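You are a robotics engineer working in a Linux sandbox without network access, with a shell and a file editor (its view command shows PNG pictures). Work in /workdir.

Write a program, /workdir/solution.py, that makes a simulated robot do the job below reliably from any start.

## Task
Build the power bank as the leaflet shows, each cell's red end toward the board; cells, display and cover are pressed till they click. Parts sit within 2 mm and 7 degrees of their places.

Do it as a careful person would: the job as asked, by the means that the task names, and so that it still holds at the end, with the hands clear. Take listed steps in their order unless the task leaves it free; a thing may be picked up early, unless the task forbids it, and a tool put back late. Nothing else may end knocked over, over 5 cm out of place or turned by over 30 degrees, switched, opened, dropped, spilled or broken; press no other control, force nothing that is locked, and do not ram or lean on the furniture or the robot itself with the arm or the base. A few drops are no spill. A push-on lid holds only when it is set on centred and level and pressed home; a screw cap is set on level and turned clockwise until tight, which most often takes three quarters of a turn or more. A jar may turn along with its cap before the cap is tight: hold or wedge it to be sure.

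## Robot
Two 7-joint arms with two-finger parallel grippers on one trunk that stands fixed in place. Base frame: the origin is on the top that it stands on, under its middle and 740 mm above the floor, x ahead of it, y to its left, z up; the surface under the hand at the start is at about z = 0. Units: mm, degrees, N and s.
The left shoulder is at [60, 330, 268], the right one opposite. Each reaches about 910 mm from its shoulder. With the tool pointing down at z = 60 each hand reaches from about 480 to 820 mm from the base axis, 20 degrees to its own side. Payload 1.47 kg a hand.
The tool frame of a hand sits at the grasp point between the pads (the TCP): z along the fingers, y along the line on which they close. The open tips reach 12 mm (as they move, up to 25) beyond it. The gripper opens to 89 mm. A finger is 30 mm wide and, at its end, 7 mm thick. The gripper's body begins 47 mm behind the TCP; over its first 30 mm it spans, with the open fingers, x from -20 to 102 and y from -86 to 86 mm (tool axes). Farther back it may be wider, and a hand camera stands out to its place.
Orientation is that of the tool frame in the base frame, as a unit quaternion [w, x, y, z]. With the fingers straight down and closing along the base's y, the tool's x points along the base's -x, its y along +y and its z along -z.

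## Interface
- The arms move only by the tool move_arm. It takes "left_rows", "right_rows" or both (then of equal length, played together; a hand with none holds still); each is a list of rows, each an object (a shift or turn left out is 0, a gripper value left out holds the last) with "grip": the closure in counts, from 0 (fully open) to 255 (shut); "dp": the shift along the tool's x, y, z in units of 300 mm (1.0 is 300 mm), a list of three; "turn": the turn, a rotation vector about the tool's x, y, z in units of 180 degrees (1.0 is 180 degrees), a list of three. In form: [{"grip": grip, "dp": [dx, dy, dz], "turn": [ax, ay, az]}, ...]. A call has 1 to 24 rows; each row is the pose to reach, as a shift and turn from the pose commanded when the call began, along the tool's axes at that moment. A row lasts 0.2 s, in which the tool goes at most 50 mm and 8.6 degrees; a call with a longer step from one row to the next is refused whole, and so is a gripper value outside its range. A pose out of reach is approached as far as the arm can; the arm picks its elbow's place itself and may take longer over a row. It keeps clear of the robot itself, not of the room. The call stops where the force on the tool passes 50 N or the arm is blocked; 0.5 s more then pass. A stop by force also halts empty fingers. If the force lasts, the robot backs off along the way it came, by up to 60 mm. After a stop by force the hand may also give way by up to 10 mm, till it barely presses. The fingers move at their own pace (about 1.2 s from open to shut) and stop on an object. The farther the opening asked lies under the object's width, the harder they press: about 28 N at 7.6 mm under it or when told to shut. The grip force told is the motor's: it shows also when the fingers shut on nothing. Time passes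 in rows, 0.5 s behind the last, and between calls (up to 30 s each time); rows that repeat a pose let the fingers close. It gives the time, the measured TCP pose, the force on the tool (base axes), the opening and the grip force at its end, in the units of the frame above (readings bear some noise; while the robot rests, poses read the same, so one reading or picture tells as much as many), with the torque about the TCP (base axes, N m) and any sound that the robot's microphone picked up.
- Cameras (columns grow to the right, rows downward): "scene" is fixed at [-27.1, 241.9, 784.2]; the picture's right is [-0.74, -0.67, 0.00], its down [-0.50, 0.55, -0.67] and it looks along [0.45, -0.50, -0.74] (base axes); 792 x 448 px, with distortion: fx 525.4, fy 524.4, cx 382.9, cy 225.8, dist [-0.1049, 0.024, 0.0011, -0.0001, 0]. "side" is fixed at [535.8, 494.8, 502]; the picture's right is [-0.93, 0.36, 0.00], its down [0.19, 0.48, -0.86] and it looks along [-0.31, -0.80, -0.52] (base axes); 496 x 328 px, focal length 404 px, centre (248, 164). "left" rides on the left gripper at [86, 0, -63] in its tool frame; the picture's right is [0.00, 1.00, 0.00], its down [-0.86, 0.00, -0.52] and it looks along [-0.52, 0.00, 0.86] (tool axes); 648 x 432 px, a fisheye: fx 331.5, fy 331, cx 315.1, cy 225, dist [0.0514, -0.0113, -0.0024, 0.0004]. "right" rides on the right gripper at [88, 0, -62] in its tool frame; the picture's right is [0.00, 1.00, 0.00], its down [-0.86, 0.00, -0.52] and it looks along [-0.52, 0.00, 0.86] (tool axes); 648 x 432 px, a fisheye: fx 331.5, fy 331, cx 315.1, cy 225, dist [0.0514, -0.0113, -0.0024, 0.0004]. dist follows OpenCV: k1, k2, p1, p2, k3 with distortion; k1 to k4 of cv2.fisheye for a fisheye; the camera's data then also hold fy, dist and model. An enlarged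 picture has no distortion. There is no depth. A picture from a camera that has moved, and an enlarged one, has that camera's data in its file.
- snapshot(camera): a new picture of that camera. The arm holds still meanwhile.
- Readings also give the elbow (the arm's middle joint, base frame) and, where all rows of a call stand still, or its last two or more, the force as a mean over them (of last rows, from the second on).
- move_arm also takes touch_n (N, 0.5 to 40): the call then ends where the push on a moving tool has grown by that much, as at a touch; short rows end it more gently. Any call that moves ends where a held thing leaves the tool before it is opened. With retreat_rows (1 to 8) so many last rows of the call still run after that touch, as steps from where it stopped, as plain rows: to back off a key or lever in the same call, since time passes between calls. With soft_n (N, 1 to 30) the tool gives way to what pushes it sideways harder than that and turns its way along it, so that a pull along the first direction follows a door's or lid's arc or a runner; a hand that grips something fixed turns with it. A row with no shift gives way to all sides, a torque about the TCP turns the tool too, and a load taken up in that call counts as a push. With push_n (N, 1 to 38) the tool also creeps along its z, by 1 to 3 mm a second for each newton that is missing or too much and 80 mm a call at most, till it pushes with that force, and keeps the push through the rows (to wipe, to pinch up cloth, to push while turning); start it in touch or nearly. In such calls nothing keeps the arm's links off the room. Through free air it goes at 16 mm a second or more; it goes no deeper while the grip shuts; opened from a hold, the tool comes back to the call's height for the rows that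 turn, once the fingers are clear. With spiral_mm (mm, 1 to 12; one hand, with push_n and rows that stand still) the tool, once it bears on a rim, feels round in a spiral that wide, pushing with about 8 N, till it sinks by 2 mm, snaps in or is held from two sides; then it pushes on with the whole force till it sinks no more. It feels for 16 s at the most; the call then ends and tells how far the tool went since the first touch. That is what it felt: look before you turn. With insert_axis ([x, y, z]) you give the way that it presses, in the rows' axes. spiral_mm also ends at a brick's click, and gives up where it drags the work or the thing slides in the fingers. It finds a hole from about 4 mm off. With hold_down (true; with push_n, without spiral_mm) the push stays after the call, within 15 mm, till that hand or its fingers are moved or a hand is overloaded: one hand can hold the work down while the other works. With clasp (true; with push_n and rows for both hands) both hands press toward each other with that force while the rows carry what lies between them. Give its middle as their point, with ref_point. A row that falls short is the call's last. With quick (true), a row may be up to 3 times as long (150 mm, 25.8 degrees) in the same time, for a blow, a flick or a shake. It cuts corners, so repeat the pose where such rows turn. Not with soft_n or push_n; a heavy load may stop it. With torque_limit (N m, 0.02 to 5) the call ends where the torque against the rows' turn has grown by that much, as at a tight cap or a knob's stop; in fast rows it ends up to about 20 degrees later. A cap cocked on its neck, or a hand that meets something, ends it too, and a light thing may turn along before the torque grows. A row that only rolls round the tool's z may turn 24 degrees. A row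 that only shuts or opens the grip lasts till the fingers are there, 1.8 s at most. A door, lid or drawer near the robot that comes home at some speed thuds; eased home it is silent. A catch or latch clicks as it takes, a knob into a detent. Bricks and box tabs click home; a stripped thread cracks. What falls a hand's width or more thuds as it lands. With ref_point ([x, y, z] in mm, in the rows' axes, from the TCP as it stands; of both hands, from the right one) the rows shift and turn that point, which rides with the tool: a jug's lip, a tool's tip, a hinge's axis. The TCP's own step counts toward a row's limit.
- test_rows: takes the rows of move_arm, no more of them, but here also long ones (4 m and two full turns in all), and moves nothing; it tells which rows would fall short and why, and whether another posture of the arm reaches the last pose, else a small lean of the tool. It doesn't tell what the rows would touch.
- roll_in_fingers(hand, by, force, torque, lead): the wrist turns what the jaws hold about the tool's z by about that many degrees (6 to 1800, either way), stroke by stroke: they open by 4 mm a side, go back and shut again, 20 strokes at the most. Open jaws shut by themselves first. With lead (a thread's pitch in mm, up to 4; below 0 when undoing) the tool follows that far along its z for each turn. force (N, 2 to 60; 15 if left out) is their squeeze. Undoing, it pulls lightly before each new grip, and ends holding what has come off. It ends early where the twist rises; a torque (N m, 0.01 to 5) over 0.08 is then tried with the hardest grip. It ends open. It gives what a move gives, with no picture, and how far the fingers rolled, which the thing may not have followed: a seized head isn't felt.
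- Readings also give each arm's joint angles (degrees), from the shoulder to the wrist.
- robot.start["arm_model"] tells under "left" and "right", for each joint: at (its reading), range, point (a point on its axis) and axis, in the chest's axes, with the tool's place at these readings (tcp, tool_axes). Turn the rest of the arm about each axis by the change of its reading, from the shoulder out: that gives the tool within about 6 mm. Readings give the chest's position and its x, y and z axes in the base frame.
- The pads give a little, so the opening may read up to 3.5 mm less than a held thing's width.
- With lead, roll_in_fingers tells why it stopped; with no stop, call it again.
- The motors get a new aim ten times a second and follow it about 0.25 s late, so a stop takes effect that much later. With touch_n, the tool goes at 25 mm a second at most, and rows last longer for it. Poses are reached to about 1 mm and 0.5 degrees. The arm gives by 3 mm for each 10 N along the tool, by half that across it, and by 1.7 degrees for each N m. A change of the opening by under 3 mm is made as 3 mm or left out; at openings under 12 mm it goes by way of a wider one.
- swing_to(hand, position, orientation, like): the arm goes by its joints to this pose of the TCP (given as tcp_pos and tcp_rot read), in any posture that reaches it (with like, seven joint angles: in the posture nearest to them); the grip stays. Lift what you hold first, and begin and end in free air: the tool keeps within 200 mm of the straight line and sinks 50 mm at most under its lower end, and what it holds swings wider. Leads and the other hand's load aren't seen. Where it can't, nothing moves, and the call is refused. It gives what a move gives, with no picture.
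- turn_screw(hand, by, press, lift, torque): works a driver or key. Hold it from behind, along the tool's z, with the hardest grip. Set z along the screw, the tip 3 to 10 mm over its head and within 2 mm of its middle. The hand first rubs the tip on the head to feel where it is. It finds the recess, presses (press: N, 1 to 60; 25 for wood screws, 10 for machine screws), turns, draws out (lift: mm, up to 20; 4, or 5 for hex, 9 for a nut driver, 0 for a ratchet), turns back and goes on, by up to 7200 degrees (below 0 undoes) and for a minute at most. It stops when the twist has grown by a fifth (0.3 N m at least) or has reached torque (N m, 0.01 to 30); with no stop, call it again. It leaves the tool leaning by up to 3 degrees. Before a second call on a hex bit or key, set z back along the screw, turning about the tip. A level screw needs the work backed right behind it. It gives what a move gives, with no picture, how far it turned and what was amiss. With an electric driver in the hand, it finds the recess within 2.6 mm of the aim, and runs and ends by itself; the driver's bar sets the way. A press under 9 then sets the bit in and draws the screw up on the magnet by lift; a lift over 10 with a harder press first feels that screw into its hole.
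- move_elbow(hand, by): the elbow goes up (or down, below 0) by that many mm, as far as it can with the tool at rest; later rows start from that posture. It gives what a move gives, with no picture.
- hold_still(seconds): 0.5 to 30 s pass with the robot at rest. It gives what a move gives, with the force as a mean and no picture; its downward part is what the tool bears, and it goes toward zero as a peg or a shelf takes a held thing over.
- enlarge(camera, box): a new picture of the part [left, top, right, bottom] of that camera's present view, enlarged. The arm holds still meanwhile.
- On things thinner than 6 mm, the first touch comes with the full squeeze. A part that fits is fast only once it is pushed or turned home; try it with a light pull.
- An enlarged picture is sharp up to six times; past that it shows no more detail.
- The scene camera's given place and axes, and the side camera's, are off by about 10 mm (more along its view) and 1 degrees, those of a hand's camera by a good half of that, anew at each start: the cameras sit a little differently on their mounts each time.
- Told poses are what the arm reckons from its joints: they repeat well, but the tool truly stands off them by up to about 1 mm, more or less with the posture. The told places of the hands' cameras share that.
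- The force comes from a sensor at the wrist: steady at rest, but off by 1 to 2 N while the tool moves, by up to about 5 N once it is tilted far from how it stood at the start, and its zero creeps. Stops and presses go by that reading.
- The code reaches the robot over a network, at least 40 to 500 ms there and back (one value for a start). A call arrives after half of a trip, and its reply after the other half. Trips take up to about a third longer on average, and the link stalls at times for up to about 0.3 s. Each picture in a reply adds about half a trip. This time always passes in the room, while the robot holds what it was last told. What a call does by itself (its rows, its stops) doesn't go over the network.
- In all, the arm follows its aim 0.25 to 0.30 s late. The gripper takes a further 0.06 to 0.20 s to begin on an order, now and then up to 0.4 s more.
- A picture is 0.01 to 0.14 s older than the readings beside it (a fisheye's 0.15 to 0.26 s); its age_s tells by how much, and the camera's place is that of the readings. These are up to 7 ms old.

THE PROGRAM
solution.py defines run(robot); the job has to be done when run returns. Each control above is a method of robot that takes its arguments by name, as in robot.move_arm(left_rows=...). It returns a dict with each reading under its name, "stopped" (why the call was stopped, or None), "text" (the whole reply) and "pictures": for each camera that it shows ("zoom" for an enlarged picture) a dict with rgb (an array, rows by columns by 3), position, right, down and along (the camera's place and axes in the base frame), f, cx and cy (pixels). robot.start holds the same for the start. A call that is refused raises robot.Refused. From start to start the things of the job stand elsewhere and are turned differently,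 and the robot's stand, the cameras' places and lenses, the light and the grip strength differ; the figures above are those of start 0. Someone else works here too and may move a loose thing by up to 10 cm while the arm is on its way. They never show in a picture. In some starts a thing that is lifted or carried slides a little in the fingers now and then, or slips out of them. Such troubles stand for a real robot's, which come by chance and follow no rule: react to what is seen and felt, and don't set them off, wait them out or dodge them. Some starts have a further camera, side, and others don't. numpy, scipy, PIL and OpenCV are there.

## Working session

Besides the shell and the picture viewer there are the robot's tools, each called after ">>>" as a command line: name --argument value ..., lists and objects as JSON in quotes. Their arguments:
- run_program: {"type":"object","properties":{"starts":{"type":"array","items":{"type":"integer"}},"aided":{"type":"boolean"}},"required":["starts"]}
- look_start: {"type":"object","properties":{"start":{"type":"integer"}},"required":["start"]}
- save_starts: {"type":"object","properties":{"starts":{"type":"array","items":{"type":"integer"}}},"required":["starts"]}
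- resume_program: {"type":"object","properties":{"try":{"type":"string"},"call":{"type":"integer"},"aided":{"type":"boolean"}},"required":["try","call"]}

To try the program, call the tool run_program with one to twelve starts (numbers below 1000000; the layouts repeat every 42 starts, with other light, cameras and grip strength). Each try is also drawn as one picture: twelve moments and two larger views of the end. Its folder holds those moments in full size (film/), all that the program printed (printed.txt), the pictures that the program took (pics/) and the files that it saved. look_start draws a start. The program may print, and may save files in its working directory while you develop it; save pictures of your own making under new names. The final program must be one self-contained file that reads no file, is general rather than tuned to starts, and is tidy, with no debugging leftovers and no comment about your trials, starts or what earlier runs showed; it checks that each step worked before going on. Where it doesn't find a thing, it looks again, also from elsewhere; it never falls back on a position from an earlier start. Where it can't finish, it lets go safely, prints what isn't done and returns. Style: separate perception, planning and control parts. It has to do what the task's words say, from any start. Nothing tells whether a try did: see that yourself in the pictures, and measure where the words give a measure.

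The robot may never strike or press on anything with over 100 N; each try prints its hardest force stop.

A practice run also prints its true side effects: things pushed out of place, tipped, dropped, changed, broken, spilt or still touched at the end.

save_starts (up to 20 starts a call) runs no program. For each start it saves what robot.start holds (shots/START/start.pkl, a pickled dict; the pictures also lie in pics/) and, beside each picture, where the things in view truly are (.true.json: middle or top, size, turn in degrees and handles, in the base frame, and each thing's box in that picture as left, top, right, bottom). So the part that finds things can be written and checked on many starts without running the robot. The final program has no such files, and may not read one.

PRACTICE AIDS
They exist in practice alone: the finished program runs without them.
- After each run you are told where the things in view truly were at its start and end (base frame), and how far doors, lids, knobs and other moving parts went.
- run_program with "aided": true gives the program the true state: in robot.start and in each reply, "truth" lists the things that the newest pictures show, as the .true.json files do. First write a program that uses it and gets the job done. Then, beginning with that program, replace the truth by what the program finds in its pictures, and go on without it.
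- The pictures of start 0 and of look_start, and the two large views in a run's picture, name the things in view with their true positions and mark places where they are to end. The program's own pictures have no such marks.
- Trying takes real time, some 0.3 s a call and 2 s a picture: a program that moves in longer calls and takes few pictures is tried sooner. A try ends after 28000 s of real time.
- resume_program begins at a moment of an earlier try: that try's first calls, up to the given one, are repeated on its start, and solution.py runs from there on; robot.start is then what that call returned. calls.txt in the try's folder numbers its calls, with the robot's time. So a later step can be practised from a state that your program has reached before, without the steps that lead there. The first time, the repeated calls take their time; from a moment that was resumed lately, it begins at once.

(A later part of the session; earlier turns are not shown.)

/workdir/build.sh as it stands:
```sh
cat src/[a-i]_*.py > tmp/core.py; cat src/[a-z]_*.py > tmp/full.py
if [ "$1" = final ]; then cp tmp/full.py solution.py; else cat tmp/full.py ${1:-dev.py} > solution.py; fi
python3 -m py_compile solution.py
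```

```bash
cd /workdir && cat src/g_plan.py; cat runs/055_start89/calls.txt | tail -4
```

```text
    def follow(self, angles, paths, slack=0.0):
        """The postures along paths of tool poses (path, step, 4, 4), and which paths the arm can keep to."""
        postures, kept = np.empty((*paths.shape[:2], 7)), np.ones(len(paths), bool)
        angles = np.broadcast_to(angles, (len(paths), 7))
        for index in range(paths.shape[1]):
            after, gaps = self.step(self.step(angles, paths[:, index])[0], paths[:, index])
            kept &= (gaps < 7 + slack) & (np.abs(after - angles).max(axis=1) < 22 + slack)
            postures[:, index] = angles = after
        return postures, kept


def spheres_along(a, b, radius, count):
    return np.c_[np.linspace(a, b, count), np.full(count, radius)]


# Spheres round the links, by link, from the shoulder with all joints at zero.
LINK_SPHERES = {0: spheres_along((0, 0, -250), (0, 0, 0), 54, 7),
                1: np.r_[spheres_along((0, 65, 0), (0, 65, 130), 52, 4), [(0, 0, 170, 50)]],
                2: spheres_along((10, 0, 220), (52, 0, 293), 52, 2),
                3: np.r_[spheres_along((52, -70, 293), (0, -65, 370), 52, 2), [(-25, -20, 430, 52)]],
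                4: [(-25, 0, 500, 46), (-25, -35, 570, 44), (-25, -35, 635, 42)],
                5: [(-25, 0, 635, 42), (-63, 0, 645, 46), (-101, 0, 635, 46), (-101, 0, 690, 42)]}
DOWN = np.diag([-1.0, 1.0, -1.0])
OPEN = 89.0
CARRY = 22.0           # how far over its place a part is lifted or brought
APPROACH = (37, 22)    # how far before a grip the hand lines up with it, and begins to feel its way


def tip_reach(width):
    """How far the finger tips reach beyond the TCP; they swing on an arc."""
    return np.sqrt(55 ** 2 - (width / 2 - 9) ** 2) - 30.05


def hand_spheres(width):
    """Points on the fingers and spheres round the rest of the hand, in the tool frame."""
    half, tip = width / 2, tip_reach(width)
    one_side = [(x, half + y, tip + z, 0) for x in np.linspace(-15, 15, 5) for y, z in ((0, 0), (7, 0))]
    one_side += [(x, half + y, tip - z, 0) for z, thickness in ((5.5, 10), (11, 13), (17, 13), (23, 13))
                 for x in (-15, 15) for y in (0, thickness)]
    one_side += [(x, half + 13, tip - z, 0) for x, z in ((0, 11), (-15, 30), (0, 30), (15, 30))]
    one_side += [(0, half + 17, tip - 48, 17), (0, 39 + 0.37 * width, -36 - 0.33 * width, 18),
                 (0, 24, -72, 33), (0, 10, -115, 39), (95, 11, -66, 15)]
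    middle = [(0, 0, -172, 55), (-40, 0, -94, 26), (-40, 0, -112, 26), (94, 0, -83, 24), (62, 0, -105, 20)]
    return np.r_[one_side, np.multiply(one_side, (1, -1, 1, 1)), middle]


def course_of(tool):
    """A tool pose as position, heading and lean (about the base's x and y), which blend well."""
    axis = np.cross((0, 0, -1), tool[:3, 2])
    lean = unit(axis) * np.degrees(np.arctan2(np.linalg.norm(axis), -tool[2, 2]))
    return np.r_[tool[:3, 3], yaw_of(rotvec(-lean) @ tool[:3, :3] @ DOWN), lean[:2]]


def poses_of(courses):
    courses = np.atleast_2d(courses)
    result = np.tile(np.eye(4), (len(courses), 1, 1))
    result[:, :3, :3] = rotvec(courses[:, [4, 5, 3]] * (1, 1, 0)) @ rotvec(courses[:, [3]] * (0, 0, 1)) @ DOWN
    result[:, :3, 3] = courses[:, :3]
    return result


def path_through(courses, stride=30.0, turn=7.0):
    """Tool poses, one a row, from the first course through the others."""
    steps = [courses[0]]
    for a, b in zip(courses[:-1], courses[1:]):
        count = max(np.linalg.norm((b - a)[:3]) / stride, np.linalg.norm((b - a)[3:]) / turn)
        steps.extend(np.linspace(a, b, int(np.ceil(count - 1e-3)) + 1)[1:])
    return poses_of(np.array(steps))


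def courses_through(*tools):
    """The courses of tool poses, each reached from the last by the shorter turn."""
    courses = np.array([course_of(tool) for tool in tools])
    courses[:, 3] = np.unwrap(courses[:, 3], period=360)
    return courses


def straight_path(start, goal, stride=30.0):
    return path_through(courses_through(start, goal), stride)


@dataclass(eq=False)
class Load:
    """What moves with the tool: the fingers' opening and perhaps a part, placed in the tool frame."""
    width: float
    shape: Shape = None
    place: np.ndarray = None

    def spheres(self):
        points = np.zeros((0, 3)) if self.shape is None else apply(self.place, self.shape.outline())
        return np.r_[hand_spheres(self.width), np.c_[points, np.zeros(len(points))]]


class Room:
    """The bench with its walls, the robot's own stand, the resting arm and the leaflet."""
    SIDE_WALL = -500.0

    def __init__(self, own_base, other_base):
        self.own_base, self.other_base = own_base[:2], other_base[:2]
        self.leaflet = None

    def gap(self, points):
        """Distance of points from all that stands fast, but for the table top and the arm in use."""
        x, y, z = np.moveaxis(points, -1, 0)
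        gaps = [y - self.SIDE_WALL - 3,
                np.maximum(np.hypot(x, y) - 62, z - 80),
                box_distance(points, np.eye(4), (-92, -36, 72), (92, 36, 122)),
                segment_distance(points, (0, 0, 110), (-170, 0, 820)) - 28,
                np.linalg.norm(points[..., :2] - self.other_base, axis=-1) - 125,
                np.maximum(self.other_base[1] - 45 - y, 320 - z)]
        if self.leaflet is None:
            return np.min([*gaps, (415 - x + np.maximum(z, 0) * 0.57) * 0.87, 575 - x], axis=0)
        back_wall = self.leaflet.pose[0, 3] + Leaflet.high[1] - 45 * (z > 240)
        return np.min([*gaps, self.leaflet.gap(points) - 6, back_wall - x], axis=0)

    def base_gap(self, points):
        """Distance of points from the flange of the arm in use."""
        return np.maximum(np.linalg.norm(points[..., :2] - self.own_base, axis=-1) - 68, points[..., 2] - 18)

    def guard_gap(self, points):
        """Distance of points from the room that the arm keeps free round its own foot."""
        return segment_distance(points - np.r_[self.own_base, 0], (16.5, 0, 57), (16.5, 0, 81)) - 71


@dataclass
class Move:
    """One move of a plan: through free air, or straight."""
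    goal: np.ndarray
    load: Load
    things: tuple = ()
    free: bool = False


@dataclass
class Beginning:
    """The posture from which a plan begins, and whether the arm has to swing into it first."""
    angles: np.ndarray
    tool: np.ndarray
    swing: bool = False


class Planner:
    """Finds ways on which the arm, the hand and what it holds stay clear of everything."""
    HUB = np.array([335.0, -50.0, 100.0])
    VIAS = ((330, -150), (360, -280), (270, -120), (420, -400), (450, -220))
    SWIVELS = (15, -20, 50, -55, 85)
    JOINT_MARGINS = (7, 7, 7, 4, 7, 7, 8)

    def __init__(self, arm, room):
        self.arm, self.room = arm, room
        self.owners = np.array([link for link, group in LINK_SPHERES.items() for _ in group])
        spheres = np.concatenate(list(LINK_SPHERES.values()))
        self.centres, self.radii = spheres[:, :3] + arm.shoulder, spheres[:, 3]
        # At the hub the arm can change its posture while the hand stays nearly in place.
        hub = poses_of(np.r_[self.HUB, 180 + self.bearing(self.HUB), 0, 0])
        self.hub = hub[0]
        self.hub_postures = [arm.solve(self.seeds(hub, swivel), hub)[0][0] for swivel in self.SWIVELS]

    def bearing(self, points):
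        away = np.asarray(points)[..., :2] - self.arm.shoulder[:2]
        return np.degrees(np.arctan2(away[..., 1], away[..., 0]))

    # ---- clearances; each is a margin that must not fall below zero

    def hand_margins(self, tools, load, things):
        """Margins of the hand's spheres at tool poses (..., 4, 4), and their places."""
        spheres = load.spheres()
        points = spheres[:, :3] @ np.swapaxes(tools[..., :3, :3], -1, -2) + tools[..., None, :3, 3]
        gaps = np.minimum(self.room.gap(points), self.room.base_gap(points))
        hand = np.arange(len(spheres)) < len(hand_spheres(load.width))
        gaps = np.where(hand, np.minimum(gaps, self.room.guard_gap(points)), gaps)
        low = hand & (points[..., 2] - spheres[:, 3] < 60)
        if low.any():
            near = points[low]
            gaps[low] = np.min([gaps[low], near[:, 2] - 1.2, *(thing.gap(near) - 0.8 for thing in things)], axis=0)
        return gaps - spheres[:, 3] + 8 * ~hand, points

    def margins(self, postures, load, things, slack=0.0):
        """Margins of the hand, the links and the joints in postures (n, 7); the hand gets little of the slack."""
        links = self.arm.links(postures)
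        hand, points = self.hand_margins(links[:, 6] @ self.arm.tool, load, things)
        moved = links[:, self.owners]
        centres = np.einsum('nsab,sb->nsa', moved[..., :3, :3], self.centres) + moved[..., :3, 3]
        walls = (self.room.gap(centres) - self.radii - np.where(self.owners <= 3, 22, 8))[:, self.owners > 0]
        inner, outer = self.owners <= 1, self.owners >= 4
        ends = np.concatenate([points, centres[:, outer]], axis=1)
        sizes = np.r_[load.spheres()[:, 3] + 12, self.radii[outer] + np.where(self.owners[outer] == 4, 28, 12)]
        own = np.min([np.linalg.norm(ends - centre[:, None], axis=-1) - radius for centre, radius
                      in zip(centres[:, inner].swapaxes(0, 1), self.radii[inner])], axis=0) - sizes
        joints = np.minimum(postures - self.arm.limits[:, 0], self.arm.limits[:, 1] - postures) - self.JOINT_MARGINS
        # With the upper arm upright and the elbow bent sideways, the arm's choice can't be foreseen.
        singular = np.hypot(postures[:, [1]], np.abs(postures[:, [2]]) - 90) - 16
        return np.concatenate([hand + slack / 4, *(part + slack for part in (walls, own, joints, singular))], axis=1)

    def first_clear(self, angles, paths, load, things=(), slack=0.0):
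        """The first of the paths that is clear and the posture at its end, or None.

        A margin that is short already at the start must not grow shorter."""
        length = max(map(len, paths))
        padded = np.array([path[np.minimum(np.arange(length), len(path) - 1)] for path in paths])
        postures, kept = self.arm.follow(angles, padded, slack)
        kept &= self.arm.room_to_limits(postures).min(axis=1) > 0
        for path, along in zip(itertools.compress(paths, kept), postures[kept]):
            margins = self.margins(along[:len(path)], load, things, slack)
            if np.all(margins >= np.minimum(margins[0], 0) - 0.5):
                return path, along[-1]
        return None

    # ---- ways through free air

    def lifted(self, tool, load, height):
        spheres = load.spheres()
        lowest = np.min(apply(tool, spheres[:, :3])[:, 2] - spheres[:, 3])
        return course_of(raised(tool, max(0.0, height - lowest)))

    def way(self, angles, start, goal, load, things, slack=0.0):
        """A clear path to the goal: up, across (straight or by the middle of the bench), down."""
        height = max([32.0, *(thing.top + 9 for thing in things)])
        begin, end = course_of(start), course_of(goal)
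        a, b = self.lifted(start, load, height), self.lifted(goal, load, height)
        # Where the arm has no room to rise straight up, it rises away from its foot or toward the hub.
        asides = (0, 0), 45 * unit(a[:2] - self.arm.shoulder[:2]), 45 * unit(self.HUB[:2] - a[:2])
        rise = self.first_clear(angles, [path_through([begin, a + np.r_[aside, 0, 0, 0, 0]]) for aside in asides],
                                load, things, slack)
        if rise is None:
            return None
        a[:2] = rise[0][-1, :2, 3]
        short = wrap(b[3] - a[3])
        direct, detours = [], [[] for _ in self.VIAS]
        for turn in (short, short - np.copysign(360, short)):
            b[3] = end[3] = a[3] + turn
            direct.append([begin, a, b.copy(), end.copy()])
            for paths, via in zip(detours, self.VIAS):
                for turned, leaned in itertools.product(((0.5, 0.5), (0, 1), (1, 1), (0, 0)), (0, 1)):
                    middle = [np.r_[via, max(a[2], b[2]), a[3] + share * turn, leaned * near[4:]]
                              for share, near in zip(turned, (a, b))]
                    paths.append([begin, a, *middle, b.copy(), end.copy()])
        for group in (direct, *detours):
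            paths = [self.kept_high(path_through(courses), load, height, start, goal) for courses in group]
            found = self.first_clear(angles, paths, load, things, slack)
            if found:
                return found
        return None

    @staticmethod
    def kept_high(path, load, height, start, goal):
        """The path raised wherever a turn of the hand would dip its load, but for over its two ends."""
        spheres = load.spheres()
        lowest = np.min(path[:, 2, :3] @ spheres[:, :3].T + path[:, 2, 3:] - spheres[:, 3], axis=1)
        away = np.min([np.abs(path - end)[:, :2].max(axis=(1, 2)) for end in (start, goal)], axis=0) > 1e-3
        path[:, 2, 3] += away * np.maximum(height - lowest, 0)
        return path

    def path_for(self, angles, start, move, slack=0.0):
        if move.free:
            return self.way(angles, start, move.goal, move.load, move.things, slack)
        return self.first_clear(angles, [straight_path(start, move.goal, 12.0)], move.load, move.things, slack)

    def rehearse(self, angles, start, moves, slack=0.0):
        """The posture after these moves, made one after the other; None if the arm can't make them."""
        for move in moves:
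            found = self.path_for(angles, start, move, slack)
            if found is None:
                return None
            angles, start = found[1], move.goal
        return angles

    # ---- postures

    def seeds(self, tools, swivel):
        """Rough postures for tool poses, with the elbow swung round by so much."""
        bearing = self.bearing(tools[:, :3, 3])
        heading = np.degrees(np.arctan2(-tools[:, 1, 0], -tools[:, 0, 0]))
        angles = np.tile([0.0, 0, swivel, 130, 0, 50, 0], (len(tools), 1))
        angles[:, 0], angles[:, 6] = bearing - swivel, wrap(180 + bearing - heading)
        return angles * self.arm.signs

    def reachable(self, tools, load):
        """For each tool pose and swivel: whether a clear posture reaches it."""
        result = np.zeros((len(tools), len(self.SWIVELS)), bool)
        for index, swivel in enumerate(self.SWIVELS):
            angles, reached = self.arm.solve(self.seeds(tools, swivel), tools)
            result[:, index] = reached & (self.margins(angles, load, ()).min(axis=1) >= 0)
        return result

    def in_reach(self, tools, load):
        """Those of the tool poses that a clear posture reaches."""
        tools = np.reshape(tools, (-1, 4, 4))
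        return tools[self.reachable(tools, load).any(axis=1)] if len(tools) else tools

    def way_out(self, here, move, slack):
        """A posture with the elbow swung round and the tool a little higher, from which a move can be made."""
        tool = raised(here.tool, 30)
        seeds = here.angles + np.outer((30, -30, 55, -55), (-1, 0, 1, 0, 0, 0, 0)) * self.arm.signs
        for angles in itertools.compress(*self.arm.solve(seeds, tool)):
            margins = self.margins(np.linspace(here.angles, angles, 15), move.load, move.things, slack)
            if (20 < np.abs(angles - here.angles).max() < 90 and np.all(margins >= np.minimum(margins[0], 0) - 0.5)
                    and self.path_for(angles, tool, move)):
                return Beginning(angles, tool, True)
        return None

    def beginnings(self, here, swivels):
        """Where a plan may begin: as the arm stands, or at the hub in one of the given swivels."""
        return [here, *(Beginning(angles, self.hub, True) for angles in itertools.compress(self.hub_postures, swivels))]

    def first_possible(self, here, moves):
        """The beginning and the index of the first of these moves that can be made, else None."""
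        swivels = [self.reachable(move.goal[None], move.load)[0] for move in moves]
        for stay in (True, False):
            for index, move in enumerate(moves):
                for begin in self.beginnings(here, swivels[index]) if swivels[index].any() else ():
                    if begin.swing != stay and self.path_for(begin.angles, begin.tool, move):
                        return begin, index
        return None
207 278.6 s hold_still
208 278.7 s snapshot
209 278.9 s snapshot
210 281.1 s move_arm
```

```bash
cd /workdir && sh build.sh && cp -r src tmp/src_e71
```

```text
(no output)
```

>>> run_program --starts '[84,85,90,91,92,93,94,95]'

```text
start 84: the program ran to its end; ended at 632 s after 429 calls; force stops 0; side effects: none; picture: runs/056_start84/film.png
truly, at the start (base frame, mm): power bank case middle [273.0, -187.0, 10.0], turned 33.0 degrees; charger board middle [332.0, 69.0, 14.0], turned -74.0 degrees; purple cell middle [475.0, -428.0, 9.0], turned -163.0 degrees; purple cell middle [198.0, -352.0, 9.0], turned 13.0 degrees; purple cell middle [362.0, -451.0, 9.0], turned -157.0 degrees; purple cell middle [506.0, -304.0, 9.0], turned -94.0 degrees; charge display middle [404.0, 89.0, 14.0], turned -74.0 degrees; power bank cover middle [407.0, -145.0, 10.0], turned -95.0 degrees; power bank leaflet middle [631.0, -164.0, 133.0], turned -89.0 degrees; black work mat middle [358.0, -141.0, 2.0], turned -95.0 degrees; small parts mat middle [365.0, 78.0, 5.0], turned -74.0 degrees; cell mat middle [399.0, -323.0, 4.0], turned -90.0 degrees; scrap tray middle [399.0, 213.0, 11.0], turned -90.0 degrees
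truly, at the end (base frame, mm): power bank case middle [276.0, -185.0, 9.0], turned 33.0 degrees; charger board middle [217.0, -225.0, 14.0], turned 33.0 degrees; purple cell middle [324.0, -167.0, 14.0], turned 33.0 degrees; purple cell middle [265.0, -206.0, 14.0], turned 34.0 degrees; purple cell middle [312.0, -149.0, 14.0], turned 33.0 degrees; purple cell middle [253.0, -188.0, 14.0], turned 34.0 degrees; charge display middle [220.0, -222.0, 19.0], turned 32.0 degrees; power bank cover middle [276.0, -185.0, 20.0], turned 34.0 degrees; black work mat middle [358.0, -140.0, 2.0], turned -95.0 degrees; small parts mat middle [365.0, 78.0, 5.0], turned -74.0 degrees; power bank leaflet middle [631.0, -164.0, 133.0], turned -89.0 degrees; scrap tray middle [399.0, 213.0, 11.0], turned -90.0 degrees; cell mat middle [399.0, -323.0, 4.0], turned -90.0 degrees; phone cover middle [369.0, 398.0, 29.0], turned -90.0 degrees; green parts mat middle [389.0, 590.0, 5.0], turned -90.0 degrees; orange phone leaflet middle [633.0, 398.0, 133.0], turned -90.0 degrees
board: the board lies askew
display: there is no way to the seat of the display
display: there is no way to the seat of the display
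cell: the fingers met something on the way to the cell
cell: the fingers met something on the way to the cell
cell: the fingers met something on the way to the cell
cover: the cover slipped out of the fingers
The power bank is built.
calls 429 pictures 105 cpu 77

start 85: the program ran to its end; ended at 462 s after 303 calls; force stops 0; side effects: none; picture: runs/056_start85/film.png
truly, at the start (base frame, mm): power bank case middle [268.0, -78.0, 9.0], turned -24.0 degrees; charger board middle [294.0, 80.0, 14.0], turned -114.0 degrees; purple cell middle [187.0, -334.0, 9.0], turned -56.0 degrees; purple cell middle [472.0, -270.0, 11.0], turned 36.0 degrees; purple cell middle [470.0, -376.0, 11.0], turned -97.0 degrees; purple cell middle [313.0, -168.0, 12.0], turned 180.0 degrees; charge display middle [361.0, 50.0, 14.0], turned -114.0 degrees; power bank cover middle [323.0, -219.0, 9.0], turned 0.0 degrees; power bank leaflet middle [643.0, -185.0, 133.0], turned -88.0 degrees; black work mat middle [397.0, -127.0, 2.0], turned -91.0 degrees; cell mat middle [399.0, -323.0, 4.0], turned -90.0 degrees; small parts mat middle [325.0, 66.0, 5.0], turned -114.0 degrees; scrap tray middle [399.0, 213.0, 11.0], turned -90.0 degrees
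truly, at the end (base frame, mm): power bank case middle [270.0, -76.0, 9.0], turned -25.0 degrees; charger board middle [205.0, -46.0, 11.0], turned -25.0 degrees; purple cell middle [320.0, -87.0, 14.0], turned -25.0 degrees; purple cell middle [255.0, -57.0, 13.0], turned -24.0 degrees; purple cell middle [311.0, -107.0, 14.0], turned -25.0 degrees; purple cell middle [246.0, -77.0, 13.0], turned -25.0 degrees; charge display middle [209.0, -48.0, 16.0], turned -25.0 degrees; power bank cover middle [270.0, -76.0, 19.0], turned -25.0 degrees; black work mat middle [398.0, -127.0, 2.0], turned -91.0 degrees; small parts mat middle [325.0, 66.0, 5.0], turned -114.0 degrees; scrap tray middle [399.0, 213.0, 11.0], turned -90.0 degrees; cell mat middle [399.0, -323.0, 4.0], turned -90.0 degrees; power bank leaflet middle [643.0, -185.0, 133.0], turned -88.0 degrees; phone cover middle [369.0, 398.0, 29.0], turned -90.0 degrees; blue battery middle [429.0, 590.0, 14.0], turned -90.0 degrees; green parts mat middle [389.0, 590.0, 5.0], turned -90.0 degrees
The power bank is built.
calls 303 pictures 77 cpu 52

start 90: the program ran to its end; ended at 466 s after 306 calls; force stops 0; side effects: none; picture: runs/056_start90/film.png
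truly, at the start (base frame, mm): power bank case middle [268.0, -147.0, 8.0], turned 1.0 degrees; charger board middle [296.0, 87.0, 14.0], turned -98.0 degrees; purple cell middle [234.0, -251.0, 9.0], turned -149.0 degrees; purple cell middle [382.0, -443.0, 9.0], turned 32.0 degrees; purple cell middle [552.0, -369.0, 9.0], turned -24.0 degrees; purple cell middle [238.0, -54.0, 9.0], turned -177.0 degrees; charge display middle [369.0, 77.0, 14.0], turned -98.0 degrees; power bank cover middle [408.0, -132.0, 10.0], turned -81.0 degrees; power bank leaflet middle [631.0, -62.0, 133.0], turned -86.0 degrees; black work mat middle [413.0, -152.0, 2.0], turned -90.0 degrees; small parts mat middle [330.0, 82.0, 5.0], turned -98.0 degrees; cell mat middle [399.0, -323.0, 4.0], turned -90.0 degrees; scrap tray middle [399.0, 213.0, 11.0], turned -90.0 degrees
truly, at the end (base frame, mm): power bank case middle [271.0, -147.0, 8.0], turned 2.0 degrees; charger board middle [199.0, -149.0, 11.0], turned 2.0 degrees; purple cell middle [250.0, -158.0, 12.0], turned 1.0 degrees; purple cell middle [321.0, -156.0, 14.0], turned 2.0 degrees; purple cell middle [320.0, -134.0, 14.0], turned 3.0 degrees; purple cell middle [249.0, -136.0, 12.0], turned 1.0 degrees; charge display middle [204.0, -149.0, 16.0], turned 2.0 degrees; power bank cover middle [270.0, -147.0, 19.0], turned 2.0 degrees; black work mat middle [414.0, -152.0, 2.0], turned -90.0 degrees; small parts mat middle [330.0, 82.0, 5.0], turned -98.0 degrees; power bank leaflet middle [631.0, -62.0, 133.0], turned -86.0 degrees; scrap tray middle [399.0, 213.0, 11.0], turned -90.0 degrees; cell mat middle [399.0, -323.0, 4.0], turned -90.0 degrees; phone cover middle [369.0, 398.0, 29.0], turned -90.0 degrees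; orange phone leaflet middle [633.0, 398.0, 133.0], turned -90.0 degrees
board: the board slipped out of the fingers
The power bank is built.
calls 306 pictures 76 cpu 48

start 91: the program ran to its end; ended at 437 s after 308 calls; force stops 0; side effects: none; picture: runs/056_start91/film.png
truly, at the start (base frame, mm): power bank case middle [325.0, -150.0, 10.0], turned -89.0 degrees; charger board middle [249.0, 72.0, 14.0], turned -116.0 degrees; purple cell middle [233.0, -421.0, 9.0], turned -168.0 degrees; purple cell middle [109.0, -225.0, 9.0], turned 32.0 degrees; purple cell middle [430.0, -270.0, 12.0], turned -50.0 degrees; purple cell middle [197.0, -90.0, 9.0], turned 156.0 degrees; charge display middle [316.0, 40.0, 14.0], turned -116.0 degrees; power bank cover middle [417.0, -148.0, 10.0], turned -89.0 degrees; power bank leaflet middle [578.0, -109.0, 133.0], turned -90.0 degrees; black work mat middle [367.0, -149.0, 2.0], turned -89.0 degrees; small parts mat middle [280.0, 58.0, 5.0], turned -116.0 degrees; cell mat middle [349.0, -323.0, 4.0], turned -90.0 degrees; scrap tray middle [349.0, 213.0, 11.0], turned -90.0 degrees
truly, at the end (base frame, mm): power bank case middle [328.0, -149.0, 9.0], turned -89.0 degrees; charger board middle [327.0, -78.0, 14.0], turned -89.0 degrees; purple cell middle [340.0, -199.0, 14.0], turned -89.0 degrees; purple cell middle [317.0, -199.0, 14.0], turned -89.0 degrees; purple cell middle [339.0, -128.0, 14.0], turned -89.0 degrees; purple cell middle [316.0, -128.0, 14.0], turned -89.0 degrees; charge display middle [327.0, -82.0, 19.0], turned -89.0 degrees; power bank cover middle [328.0, -149.0, 20.0], turned -89.0 degrees; black work mat middle [368.0, -149.0, 2.0], turned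 -89.0 degrees; small parts mat middle [280.0, 58.0, 5.0], turned -116.0 degrees; power bank leaflet middle [578.0, -109.0, 133.0], turned -90.0 degrees; scrap tray middle [349.0, 213.0, 11.0], turned -90.0 degrees; cell mat middle [349.0, -323.0, 4.0], turned -90.0 degrees; phone cover middle [319.0, 398.0, 29.0], turned -90.0 degrees; orange phone leaflet middle [583.0, 398.0, 133.0], turned -90.0 degrees; green parts mat middle [339.0, 590.0, 5.0], turned -90.0 degrees
cell: the cell does not sit in the fingers as it should
The power bank is built.
calls 308 pictures 81 cpu 43

start 92: the program ran to its end; ended at 652 s after 452 calls; force stops 0; side effects: none; picture: runs/056_start92/film.png
truly, at the start (base frame, mm): power bank case middle [277.0, -181.0, 8.0], turned 62.0 degrees; charger board middle [407.0, 68.0, 14.0], turned -87.0 degrees; purple cell middle [378.0, -416.0, 9.0], turned -160.0 degrees; purple cell middle [532.0, -221.0, 9.0], turned 93.0 degrees; purple cell middle [237.0, -341.0, 9.0], turned -102.0 degrees; purple cell middle [413.0, -155.0, 12.0], turned 60.0 degrees; charge display middle [481.0, 71.0, 14.0], turned -87.0 degrees; power bank cover middle [411.0, -43.0, 9.0], turned 3.0 degrees; black work mat middle [404.0, -138.0, 2.0], turned -90.0 degrees; small parts mat middle [441.0, 69.0, 5.0], turned -87.0 degrees; power bank leaflet middle [647.0, -174.0, 133.0], turned -92.0 degrees; cell mat middle [399.0, -323.0, 4.0], turned -90.0 degrees; scrap tray middle [399.0, 213.0, 11.0], turned -90.0 degrees
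truly, at the end (base frame, mm): power bank case middle [282.0, -175.0, 8.0], turned 62.0 degrees; charger board middle [248.0, -238.0, 11.0], turned 62.0 degrees; purple cell middle [263.0, -189.0, 12.0], turned 61.0 degrees; purple cell middle [296.0, -126.0, 13.0], turned 62.0 degrees; purple cell middle [316.0, -137.0, 14.0], turned 62.0 degrees; purple cell middle [282.0, -199.0, 13.0], turned 62.0 degrees; charge display middle [250.0, -234.0, 17.0], turned 64.0 degrees; power bank cover middle [282.0, -175.0, 19.0], turned 61.0 degrees; black work mat middle [405.0, -138.0, 2.0], turned -90.0 degrees; small parts mat middle [441.0, 69.0, 5.0], turned -87.0 degrees; scrap tray middle [399.0, 213.0, 11.0], turned -90.0 degrees; cell mat middle [399.0, -323.0, 4.0], turned -90.0 degrees; power bank leaflet middle [647.0, -174.0, 133.0], turned -92.0 degrees; phone cover middle [369.0, 398.0, 29.0], turned -90.0 degrees; green parts mat middle [389.0, 590.0, 5.0], turned -90.0 degrees; orange phone leaflet middle [633.0, 398.0, 133.0], turned -90.0 degrees
board: the board lies askew
board: the board lies askew
cell: there is no clear way
cell: there is no way to the seat of the cell
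cell: there is no way to the seat of the cell
cell: the cell slipped out of the fingers
cell: the cell slipped out of the fingers
The power bank is built.
calls 452 pictures 120 cpu 72

start 93: the program ran to its end; ended at 494 s after 301 calls; force stops 0; side effects: none; picture: runs/056_start93/film.png
truly, at the start (base frame, mm): power bank case middle [262.0, -138.0, 10.0], turned -90.0 degrees; charger board middle [285.0, 35.0, 14.0], turned -84.0 degrees; purple cell middle [165.0, -72.0, 9.0], turned 159.0 degrees; purple cell middle [265.0, -421.0, 9.0], turned -166.0 degrees; purple cell middle [71.0, -202.0, 9.0], turned -46.0 degrees; purple cell middle [159.0, -157.0, 9.0], turned 130.0 degrees; charge display middle [358.0, 43.0, 14.0], turned -84.0 degrees; power bank cover middle [377.0, -137.0, 10.0], turned 104.0 degrees; power bank leaflet middle [542.0, -93.0, 133.0], turned -90.0 degrees; cell mat middle [299.0, -323.0, 4.0], turned -90.0 degrees; black work mat middle [304.0, -138.0, 2.0], turned -90.0 degrees; small parts mat middle [319.0, 39.0, 5.0], turned -84.0 degrees; scrap tray middle [299.0, 213.0, 11.0], turned -90.0 degrees; orange phone leaflet middle [533.0, 398.0, 133.0], turned -90.0 degrees
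truly, at the end (base frame, mm): power bank case middle [264.0, -138.0, 9.0], turned -90.0 degrees; charger board middle [264.0, -67.0, 14.0], turned -90.0 degrees; purple cell middle [253.0, -117.0, 14.0], turned -90.0 degrees; purple cell middle [252.0, -188.0, 14.0], turned -90.0 degrees; purple cell middle [275.0, -188.0, 14.0], turned -90.0 degrees; purple cell middle [275.0, -117.0, 14.0], turned -90.0 degrees; charge display middle [264.0, -71.0, 19.0], turned -91.0 degrees; power bank cover middle [264.0, -138.0, 20.0], turned -90.0 degrees; small parts mat middle [319.0, 39.0, 5.0], turned -84.0 degrees; black work mat middle [304.0, -137.0, 2.0], turned -90.0 degrees; power bank leaflet middle [542.0, -93.0, 133.0], turned -90.0 degrees; scrap tray middle [299.0, 213.0, 11.0], turned -90.0 degrees; cell mat middle [299.0, -323.0, 4.0], turned -90.0 degrees; orange phone leaflet middle [533.0, 398.0, 133.0], turned -90.0 degrees; phone cover middle [269.0, 398.0, 29.0], turned -90.0 degrees; green parts mat middle [289.0, 590.0, 5.0], turned -90.0 degrees
The power bank is built.
calls 301 pictures 79 cpu 67

start 94: the program ran to its end; ended at 365 s after 273 calls; force stops 0; side effects: none; picture: runs/056_start94/film.png
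truly, at the start (base frame, mm): power bank case middle [259.0, -81.0, 8.0], turned 165.0 degrees; charger board middle [265.0, 35.0, 14.0], turned -81.0 degrees; purple cell middle [270.0, -429.0, 9.0], turned -43.0 degrees; purple cell middle [242.0, -213.0, 9.0], turned 140.0 degrees; purple cell middle [394.0, -63.0, 12.0], turned 79.0 degrees; purple cell middle [364.0, -422.0, 9.0], turned 150.0 degrees; charge display middle [338.0, 46.0, 14.0], turned -81.0 degrees; power bank cover middle [285.0, -293.0, 9.0], turned 173.0 degrees; cell mat middle [395.0, -313.0, 4.0], turned -92.0 degrees; power bank leaflet middle [627.0, -157.0, 133.0], turned -86.0 degrees; black work mat middle [402.0, -136.0, 2.0], turned -90.0 degrees; small parts mat middle [299.0, 40.0, 5.0], turned -81.0 degrees; scrap tray middle [399.0, 213.0, 11.0], turned -90.0 degrees
truly, at the end (base frame, mm): power bank case middle [260.0, -78.0, 8.0], turned 165.0 degrees; charger board middle [329.0, -96.0, 14.0], turned 165.0 degrees; purple cell middle [215.0, -53.0, 12.0], turned 165.0 degrees; purple cell middle [277.0, -94.0, 13.0], turned 165.0 degrees; purple cell middle [283.0, -72.0, 13.0], turned 164.0 degrees; purple cell middle [209.0, -75.0, 12.0], turned 165.0 degrees; charge display middle [325.0, -95.0, 19.0], turned 165.0 degrees; power bank cover middle [260.0, -77.0, 19.0], turned 165.0 degrees; small parts mat middle [299.0, 40.0, 5.0], turned -81.0 degrees; black work mat middle [402.0, -136.0, 2.0], turned -90.0 degrees; power bank leaflet middle [627.0, -157.0, 133.0], turned -86.0 degrees; scrap tray middle [399.0, 213.0, 11.0], turned -90.0 degrees; cell mat middle [395.0, -313.0, 4.0], turned -91.0 degrees; phone cover middle [369.0, 398.0, 29.0], turned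 -90.0 degrees; blue battery middle [429.0, 590.0, 14.0], turned -90.0 degrees; green parts mat middle [389.0, 590.0, 5.0], turned -90.0 degrees
The power bank is built.
calls 273 pictures 72 cpu 33

start 95: the program ran to its end; ended at 512 s after 292 calls; force stops 0; side effects: none; picture: runs/056_start95/film.png
truly, at the start (base frame, mm): power bank case middle [350.0, -192.0, 10.0], turned 92.0 degrees; charger board middle [334.0, 93.0, 14.0], turned -88.0 degrees; purple cell middle [251.0, -169.0, 9.0], turned 104.0 degrees; purple cell middle [195.0, -64.0, 9.0], turned -134.0 degrees; purple cell middle [307.0, -420.0, 9.0], turned 55.0 degrees; purple cell middle [186.0, -177.0, 9.0], turned -155.0 degrees; charge display middle [408.0, 96.0, 14.0], turned -88.0 degrees; power bank cover middle [457.0, -136.0, 10.0], turned 71.0 degrees; power bank leaflet middle [647.0, -58.0, 133.0], turned -91.0 degrees; black work mat middle [414.0, -140.0, 2.0], turned -96.0 degrees; cell mat middle [399.0, -323.0, 4.0], turned -90.0 degrees; small parts mat middle [368.0, 94.0, 5.0], turned -88.0 degrees; scrap tray middle [399.0, 213.0, 11.0], turned -90.0 degrees
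truly, at the end (base frame, mm): power bank case middle [350.0, -190.0, 9.0], turned 92.0 degrees; charger board middle [353.0, -262.0, 14.0], turned 92.0 degrees; purple cell middle [362.0, -211.0, 14.0], turned 91.0 degrees; purple cell middle [360.0, -140.0, 14.0], turned 92.0 degrees; purple cell middle [338.0, -140.0, 14.0], turned 92.0 degrees; purple cell middle [340.0, -211.0, 14.0], turned 92.0 degrees; charge display middle [353.0, -257.0, 19.0], turned 91.0 degrees; power bank cover middle [350.0, -190.0, 20.0], turned 92.0 degrees; black work mat middle [415.0, -139.0, 2.0], turned -96.0 degrees; small parts mat middle [368.0, 94.0, 5.0], turned -88.0 degrees; power bank leaflet middle [647.0, -58.0, 133.0], turned -91.0 degrees; scrap tray middle [399.0, 213.0, 11.0], turned -90.0 degrees; cell mat middle [399.0, -323.0, 4.0], turned -90.0 degrees; phone cover middle [369.0, 398.0, 29.0], turned -90.0 degrees; blue battery middle [429.0, 590.0, 14.0], turned -90.0 degrees; green parts mat middle [389.0, 590.0, 5.0], turned -90.0 degrees
The power bank is built.
calls 292 pictures 73 cpu 37
```

```bash
cd /workdir && for r in 056_start84 056_start92; do echo == $r; grep -v "hold_still" runs/$r/log.txt | awk '/^> place board/{p=1} p{print} /^!! board|^< place/{p=0}' | grep -v "span 5\|span 8\|span 12\|span 10\|span 2 \|fit_lying" | cut -c1-130 | grep -v "move_arm 10"; done
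```

```text
== 056_start84
> place board
  #78 move_arm 8 {}  [ 211.6 -227.9   63. ] w 35.6 F [-0.2  0.3 -0.4]    
  fit p24 refit_held board span 0 q 0.75 n 244 (215.3 -225.4 29.6 | 0.7 -6.9 34.1) d [ 1.7 -0.1 -3.4  0.7 -6.9  0.6]
  fit p25 refit case span 3 q 0.78 n 293 (273.3 -187.3 2.7 | 0.0 -0.0 33.4) d [-0.1  0.4 -0.4  0.   0.1 -0. ]
  fit p25 refit case span 3 q 0.78 n 293 (273.3 -187.3 2.6 | 0.0 -0.0 33.4) d [-0.1  0.4 -0.4 -0.   0.1 -0. ]
  #82 move_arm 1 {}  [ 213.7 -226.3   51.8] w 35.6 F [-0.1  0.3 -0.1]    
  fit p26 refit_held board span 0 q 0.69 n 290 (212.5 -227.9 20.0 | -0.3 9.6 33.3) d [-1.6 -0.2  2.1 -0.4  9.4  0. ]
  fit p27 refit case span 3 q 0.80 n 280 (273.4 -187.3 2.8 | -0.0 0.2 33.4) d [ 0.1 -0.1  0.2 -0.   0.2  0.1]
  fit p27 refit case span 3 q 0.80 n 280 (273.4 -187.4 2.8 | -0.0 0.4 33.4) d [ 0.  -0.1  0.1 -0.   0.4  0.1]
  #86 move_arm 3 {}  [ 210.3 -228.3   45.7] w 35.6 F [-0.2  0.3 -0.3]    
  #87 move_arm 3 {'touch_n': 4.0}  [ 210.7 -227.7   41.4] w 35.6 F [-0.2  0.2 -0.2]    
  #88 move_arm 1 {} grip 139 [ 210.7 -227.6   41.4] w 40.8 F [-0.2  0.2 -0.2]    
  #89 move_arm 6 {}  [ 222.3 -221.    84.2] w 40.8 F [-0.3 -0.2 -0.1]    
  fit p28 refit case span 3 q 0.73 n 575 (273.2 -187.5 3.4 | -0.2 -0.7 33.5) d [-0.3  0.   0.6 -0.2 -0.9  0. ]
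  fit p28 refit case span 3 q 0.90 n 578 (273.5 -187.3 3.2 | -1.5 -1.9 33.4) d [ 0.1 -0.1  0.4 -1.5 -2.1 -0. ]
  fit p29 refit board span 3 q 0.71 n 244 (213.0 -226.8 9.9 | -1.5 -1.9 33.8) d [-0.5  0.1  2.1 -0.   0.   0.4]
  fit p29 refit board span 3 q 0.82 n 244 (212.5 -227.3 11.4 | -1.8 0.3 33.6) d [-1.1 -0.1  3.6 -0.3  2.1  0.2]
rests_on board [-0.7 -0.1  2.2 -0.3  2.1  0.2] False
!! board: the board lies askew
> place board
  #112 move_arm 3 {}  [ 210.6 -228.3   61.5] w 35.6 F [ 0.   0.3 -0.2]    
  fit p34 refit_held board span 0 q 0.62 n 236 (211.6 -228.8 29.2 | 0.6 -4.8 31.3) d [-2.9 -0.3 -2.2  1.7 -2.8 -2. ]
  fit p35 refit case span 3 q 0.86 n 540 (272.8 -188.0 3.4 | -1.5 -1.4 33.5) d [-0.6 -0.  -0.   0.   0.6  0.1]
  fit p35 refit case span 3 q 0.94 n 540 (272.8 -188.0 3.2 | -0.4 -0.0 33.4) d [-0.6  0.  -0.3  1.1  2.   0. ]
  #116 move_arm 2 {}  [ 213.8 -224.2   49.8] w 35.6 F [ 0.   0.4 -0.1]    
  fit p36 refit_held board span 0 q 0.64 n 236 (213.0 -226.5 17.8 | -1.4 0.4 33.9) d [ 0.1  0.1 -0.  -0.6  0.5  0.5]
  fit p37 refit case span 3 q 0.93 n 524 (272.8 -187.9 3.1 | -0.4 -0.0 33.4) d [ 0.1  0.  -0.1  0.  -0.   0. ]
  fit p37 refit case span 3 q 0.93 n 524 (272.8 -187.8 3.1 | -0.0 -0.0 33.4) d [ 0.1  0.1 -0.1  0.4 -0.   0. ]
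  #120 move_arm 2 {}  [ 214.3 -225.6   46.9] w 35.6 F [-0.1  0.2 -0.1]    
  #121 move_arm 4 {'touch_n': 4.0}  [ 213.9 -225.7   41.1] w 35.6 F [ 0.1  0.2 -0.1]    
  #122 move_arm 1 {} grip 139 [ 213.9 -225.7   41.1] w 40.8 F [-0.1  0.3  0. ]    
  #123 move_arm 6 {}  [ 226.7 -214.4   82.8] w 40.8 F [ 0.   0.2 -0.2]    
  fit p38 refit case span 3 q 0.95 n 416 (272.6 -187.8 3.2 | -0.8 -1.5 33.6) d [-0.2  0.2  0.2 -0.4 -1.5  0.2]
  fit p38 refit case span 3 q 0.95 n 415 (272.7 -187.8 3.5 | -1.5 -1.9 33.6) d [-0.1  0.1  0.4 -1.1 -1.9  0.2]
  fit p39 refit board span 3 q 0.72 n 178 (214.9 -226.2 9.3 | -0.8 -1.5 33.7) d [ 2.4 -0.2  1.  -0.   0.   0.1]
  fit p39 refit board span 3 q 0.74 n 178 (214.9 -226.3 9.4 | -1.1 -0.9 33.8) d [ 2.4 -0.2  1.  -0.3  0.6  0.2]
rests_on board [ 1.3 -0.2  0.1 -0.   0.   0.1] True
< place 3.0s 
== 056_start92
> place board
  #88 move_arm 9 {}  [ 243.3 -243.4   58.1] w 35.5 F [ 0.2 -0.2  0.3]   [ 22 -31  11 176   0  42 -30] 
  fit p29 refit_held board span 0 q 0.72 n 236 (244.6 -244.1 27.9 | -2.4 -2.5 62.7) d [ 0.1 -0.6 -1.1 -0.9 -1.6  1.2]
  fit p30 refit case span 3 q 0.97 n 399 (277.5 -181.0 1.7 | -1.6 -0.9 61.7) d [-0.2  0.   0.1  0.   0.1  0. ]
  #92 move_arm 2 {}  [ 242.9 -242.3   46.4] w 35.5 F [ 0.1 -0.2  0.3]    
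  fit p31 refit_held board span 0 q 0.73 n 236 (243.8 -242.4 16.8 | -2.0 -3.6 62.8) d [ 1.5  0.1  0.7 -0.3 -2.3  0.6]
  fit p32 refit case span 3 q 0.93 n 534 (277.4 -181.2 1.5 | -1.6 -0.8 61.6) d [-0.2 -0.  -0.2 -0.   0.1 -0.1]
  fit p32 refit case span 3 q 0.93 n 533 (277.4 -181.2 1.5 | -1.7 -0.8 61.6) d [-0.2 -0.  -0.2 -0.   0.1 -0.1]
  #96 move_arm 2 {}  [ 243.1 -243.1   42.1] w 35.5 F [-0.2 -0.1  0.6]    
  #97 move_arm 3 {'touch_n': 4.0}  [ 243.2 -242.9   38.3] w 35.5 F [-0.1 -0.3  0.5]    
  #98 move_arm 1 {} grip 139 [ 243.2 -242.9   38.3] w 40.0 F [ 0.  -0.3  0.6]    
  #99 move_arm 6 {}  [ 247.6 -233.4   81.7] w 40.0 F [ 0.1 -0.3  0.5]    
  fit p33 refit case span 3 q 0.96 n 468 (277.4 -181.3 1.7 | -1.3 -1.3 61.7) d [-0.1 -0.1  0.2  0.4 -0.4  0.1]
  fit p34 refit board span 3 q 0.90 n 178 (245.0 -241.9 9.3 | -1.3 -1.2 62.9) d [ 3.  -0.3  2.1  0.   0.   1.1]
  fit p34 refit board span 3 q 0.97 n 178 (244.7 -242.2 8.9 | -0.1 -0.1 62.0) d [ 2.6 -0.2  1.7  1.1  1.1  0.3]
rests_on board [ 1.6 -0.1  0.7  1.1  1.1  0.3] False
!! board: the board lies askew
> place board
  #118 move_arm 3 {}  [ 243.2 -243.3   58.9] w 35.5 F [ 0.2 -0.1  0.5]    
  fit p39 refit_held board span 0 q 0.73 n 236 (242.5 -246.8 27.8 | -0.2 -0.9 61.0) d [-2.9 -0.4 -2.2  0.9  0.3 -0.8]
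  fit p40 refit case span 3 q 0.97 n 408 (277.2 -181.4 1.7 | -1.0 -1.0 61.7) d [-0.4 -0.  -0.  -0.1  0.4 -0.1]
  #122 move_arm 1 {}  [ 243.4 -241.    47.8] w 35.5 F [0.2 0.  0.5]    
  fit p41 refit_held board span 0 q 0.76 n 236 (243.6 -243.9 16.8 | -1.6 -3.7 62.0) d [ 0.9 -0.2 -0.1 -0.9 -2.5  0.2]
  fit p42 refit case span 3 q 0.97 n 436 (277.3 -181.3 1.8 | -1.1 -0.9 61.7) d [ 0.2 -0.   0.  -0.1  0.1  0. ]
  #126 move_arm 2 {}  [ 243.5 -239.2   43.5] w 35.5 F [ 0.2 -0.3  0.6]    
  #127 move_arm 3 {'touch_n': 4.0}  [ 244.8 -240.4   40.2] w 35.5 F [0.2 0.  0.5]    
  #128 move_arm 1 {} grip 139 [ 244.7 -240.5   40.2] w 40.8 F [0.1 0.  0.6]    
  #129 move_arm 6 {}  [ 247.2 -232.4   84.4] w 40.8 F [ 0.2 -0.3  0.4]    
  fit p43 refit case span 3 q 0.97 n 498 (277.6 -181.3 1.8 | -0.9 -1.2 61.8) d [ 0.1 -0.2  0.   0.2 -0.3  0.1]
  fit p44 refit board span 3 q 0.94 n 178 (244.6 -242.1 9.3 | -0.9 -1.2 62.2) d [2.5 0.1 1.9 0.  0.  0.4]
  fit p44 refit board span 3 q 0.93 n 178 (244.6 -242.1 9.2 | -0.3 0.1 61.9) d [2.5 0.2 1.9 0.6 1.3 0.2]
rests_on board [1.6 0.1 0.9 0.  0.  0.4] False
!! board: the board lies askew
> place board
  #148 move_arm 3 {}  [ 241.4 -248.3   59.6] w 35.5 F [0.1 0.1 0.7]    
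  fit p49 refit_held board span 0 q 0.74 n 236 (244.0 -245.3 29.1 | -0.7 -4.0 62.1) d [-0.7 -0.4 -1.5  0.  -2.6  0.2]
  fit p50 refit case span 3 q 0.97 n 356 (277.8 -181.4 1.6 | -0.9 -1.0 62.2) d [ 0.  -0.5 -0.3 -0.2  0.2  0.5]
  #152 move_arm 2 {}  [ 243.  -245.7   45.9] w 35.5 F [-0.1  0.1  0.7]    
  fit p51 refit_held board span 0 q 0.75 n 236 (244.9 -244.1 15.7 | -1.0 -1.4 62.1) d [ 0.2 -0.   0.5 -0.1 -0.4  0.1]
  fit p52 refit case span 3 q 0.94 n 528 (277.9 -181.3 1.7 | -0.9 -0.9 62.2) d [ 0.1 -0.   0.  -0.   0.1 -0.1]
  fit p52 refit case span 3 q 0.94 n 528 (277.9 -181.4 1.7 | -1.4 -0.8 62.2) d [ 0.1 -0.1  0.1 -0.5  0.2 -0.1]
  #156 move_arm 2 {}  [ 242.  -246.5   41.8] w 35.5 F [0.  0.1 0.5]    
  #157 move_arm 3 {'touch_n': 4.0}  [ 241.9 -246.4   37.7] w 35.5 F [0.1 0.1 0.7]  stopped in row 3 (right hand): the force on the
  #158 move_arm 1 {} grip 139 [ 243.  -246.1   37.7] w 40.0 F [0.  0.1 0.5]    
  #159 move_arm 6 {}  [ 246.1 -237.8   82. ] w 40.0 F [0.1 0.  0.3]    
  fit p53 refit case span 3 q 0.97 n 428 (277.7 -181.5 1.7 | -0.8 -1.2 62.1) d [-0.2  0.1  0.   0.2 -0.3 -0. ]
  fit p54 refit board span 3 q 0.98 n 178 (245.3 -243.3 8.7 | -0.8 -1.2 62.2) d [ 1.9 -0.3  1.5  0.   0.   0.1]
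rests_on board [ 0.9 -0.3  0.4  0.   0.   0.1] True
< place 1.6s 
```

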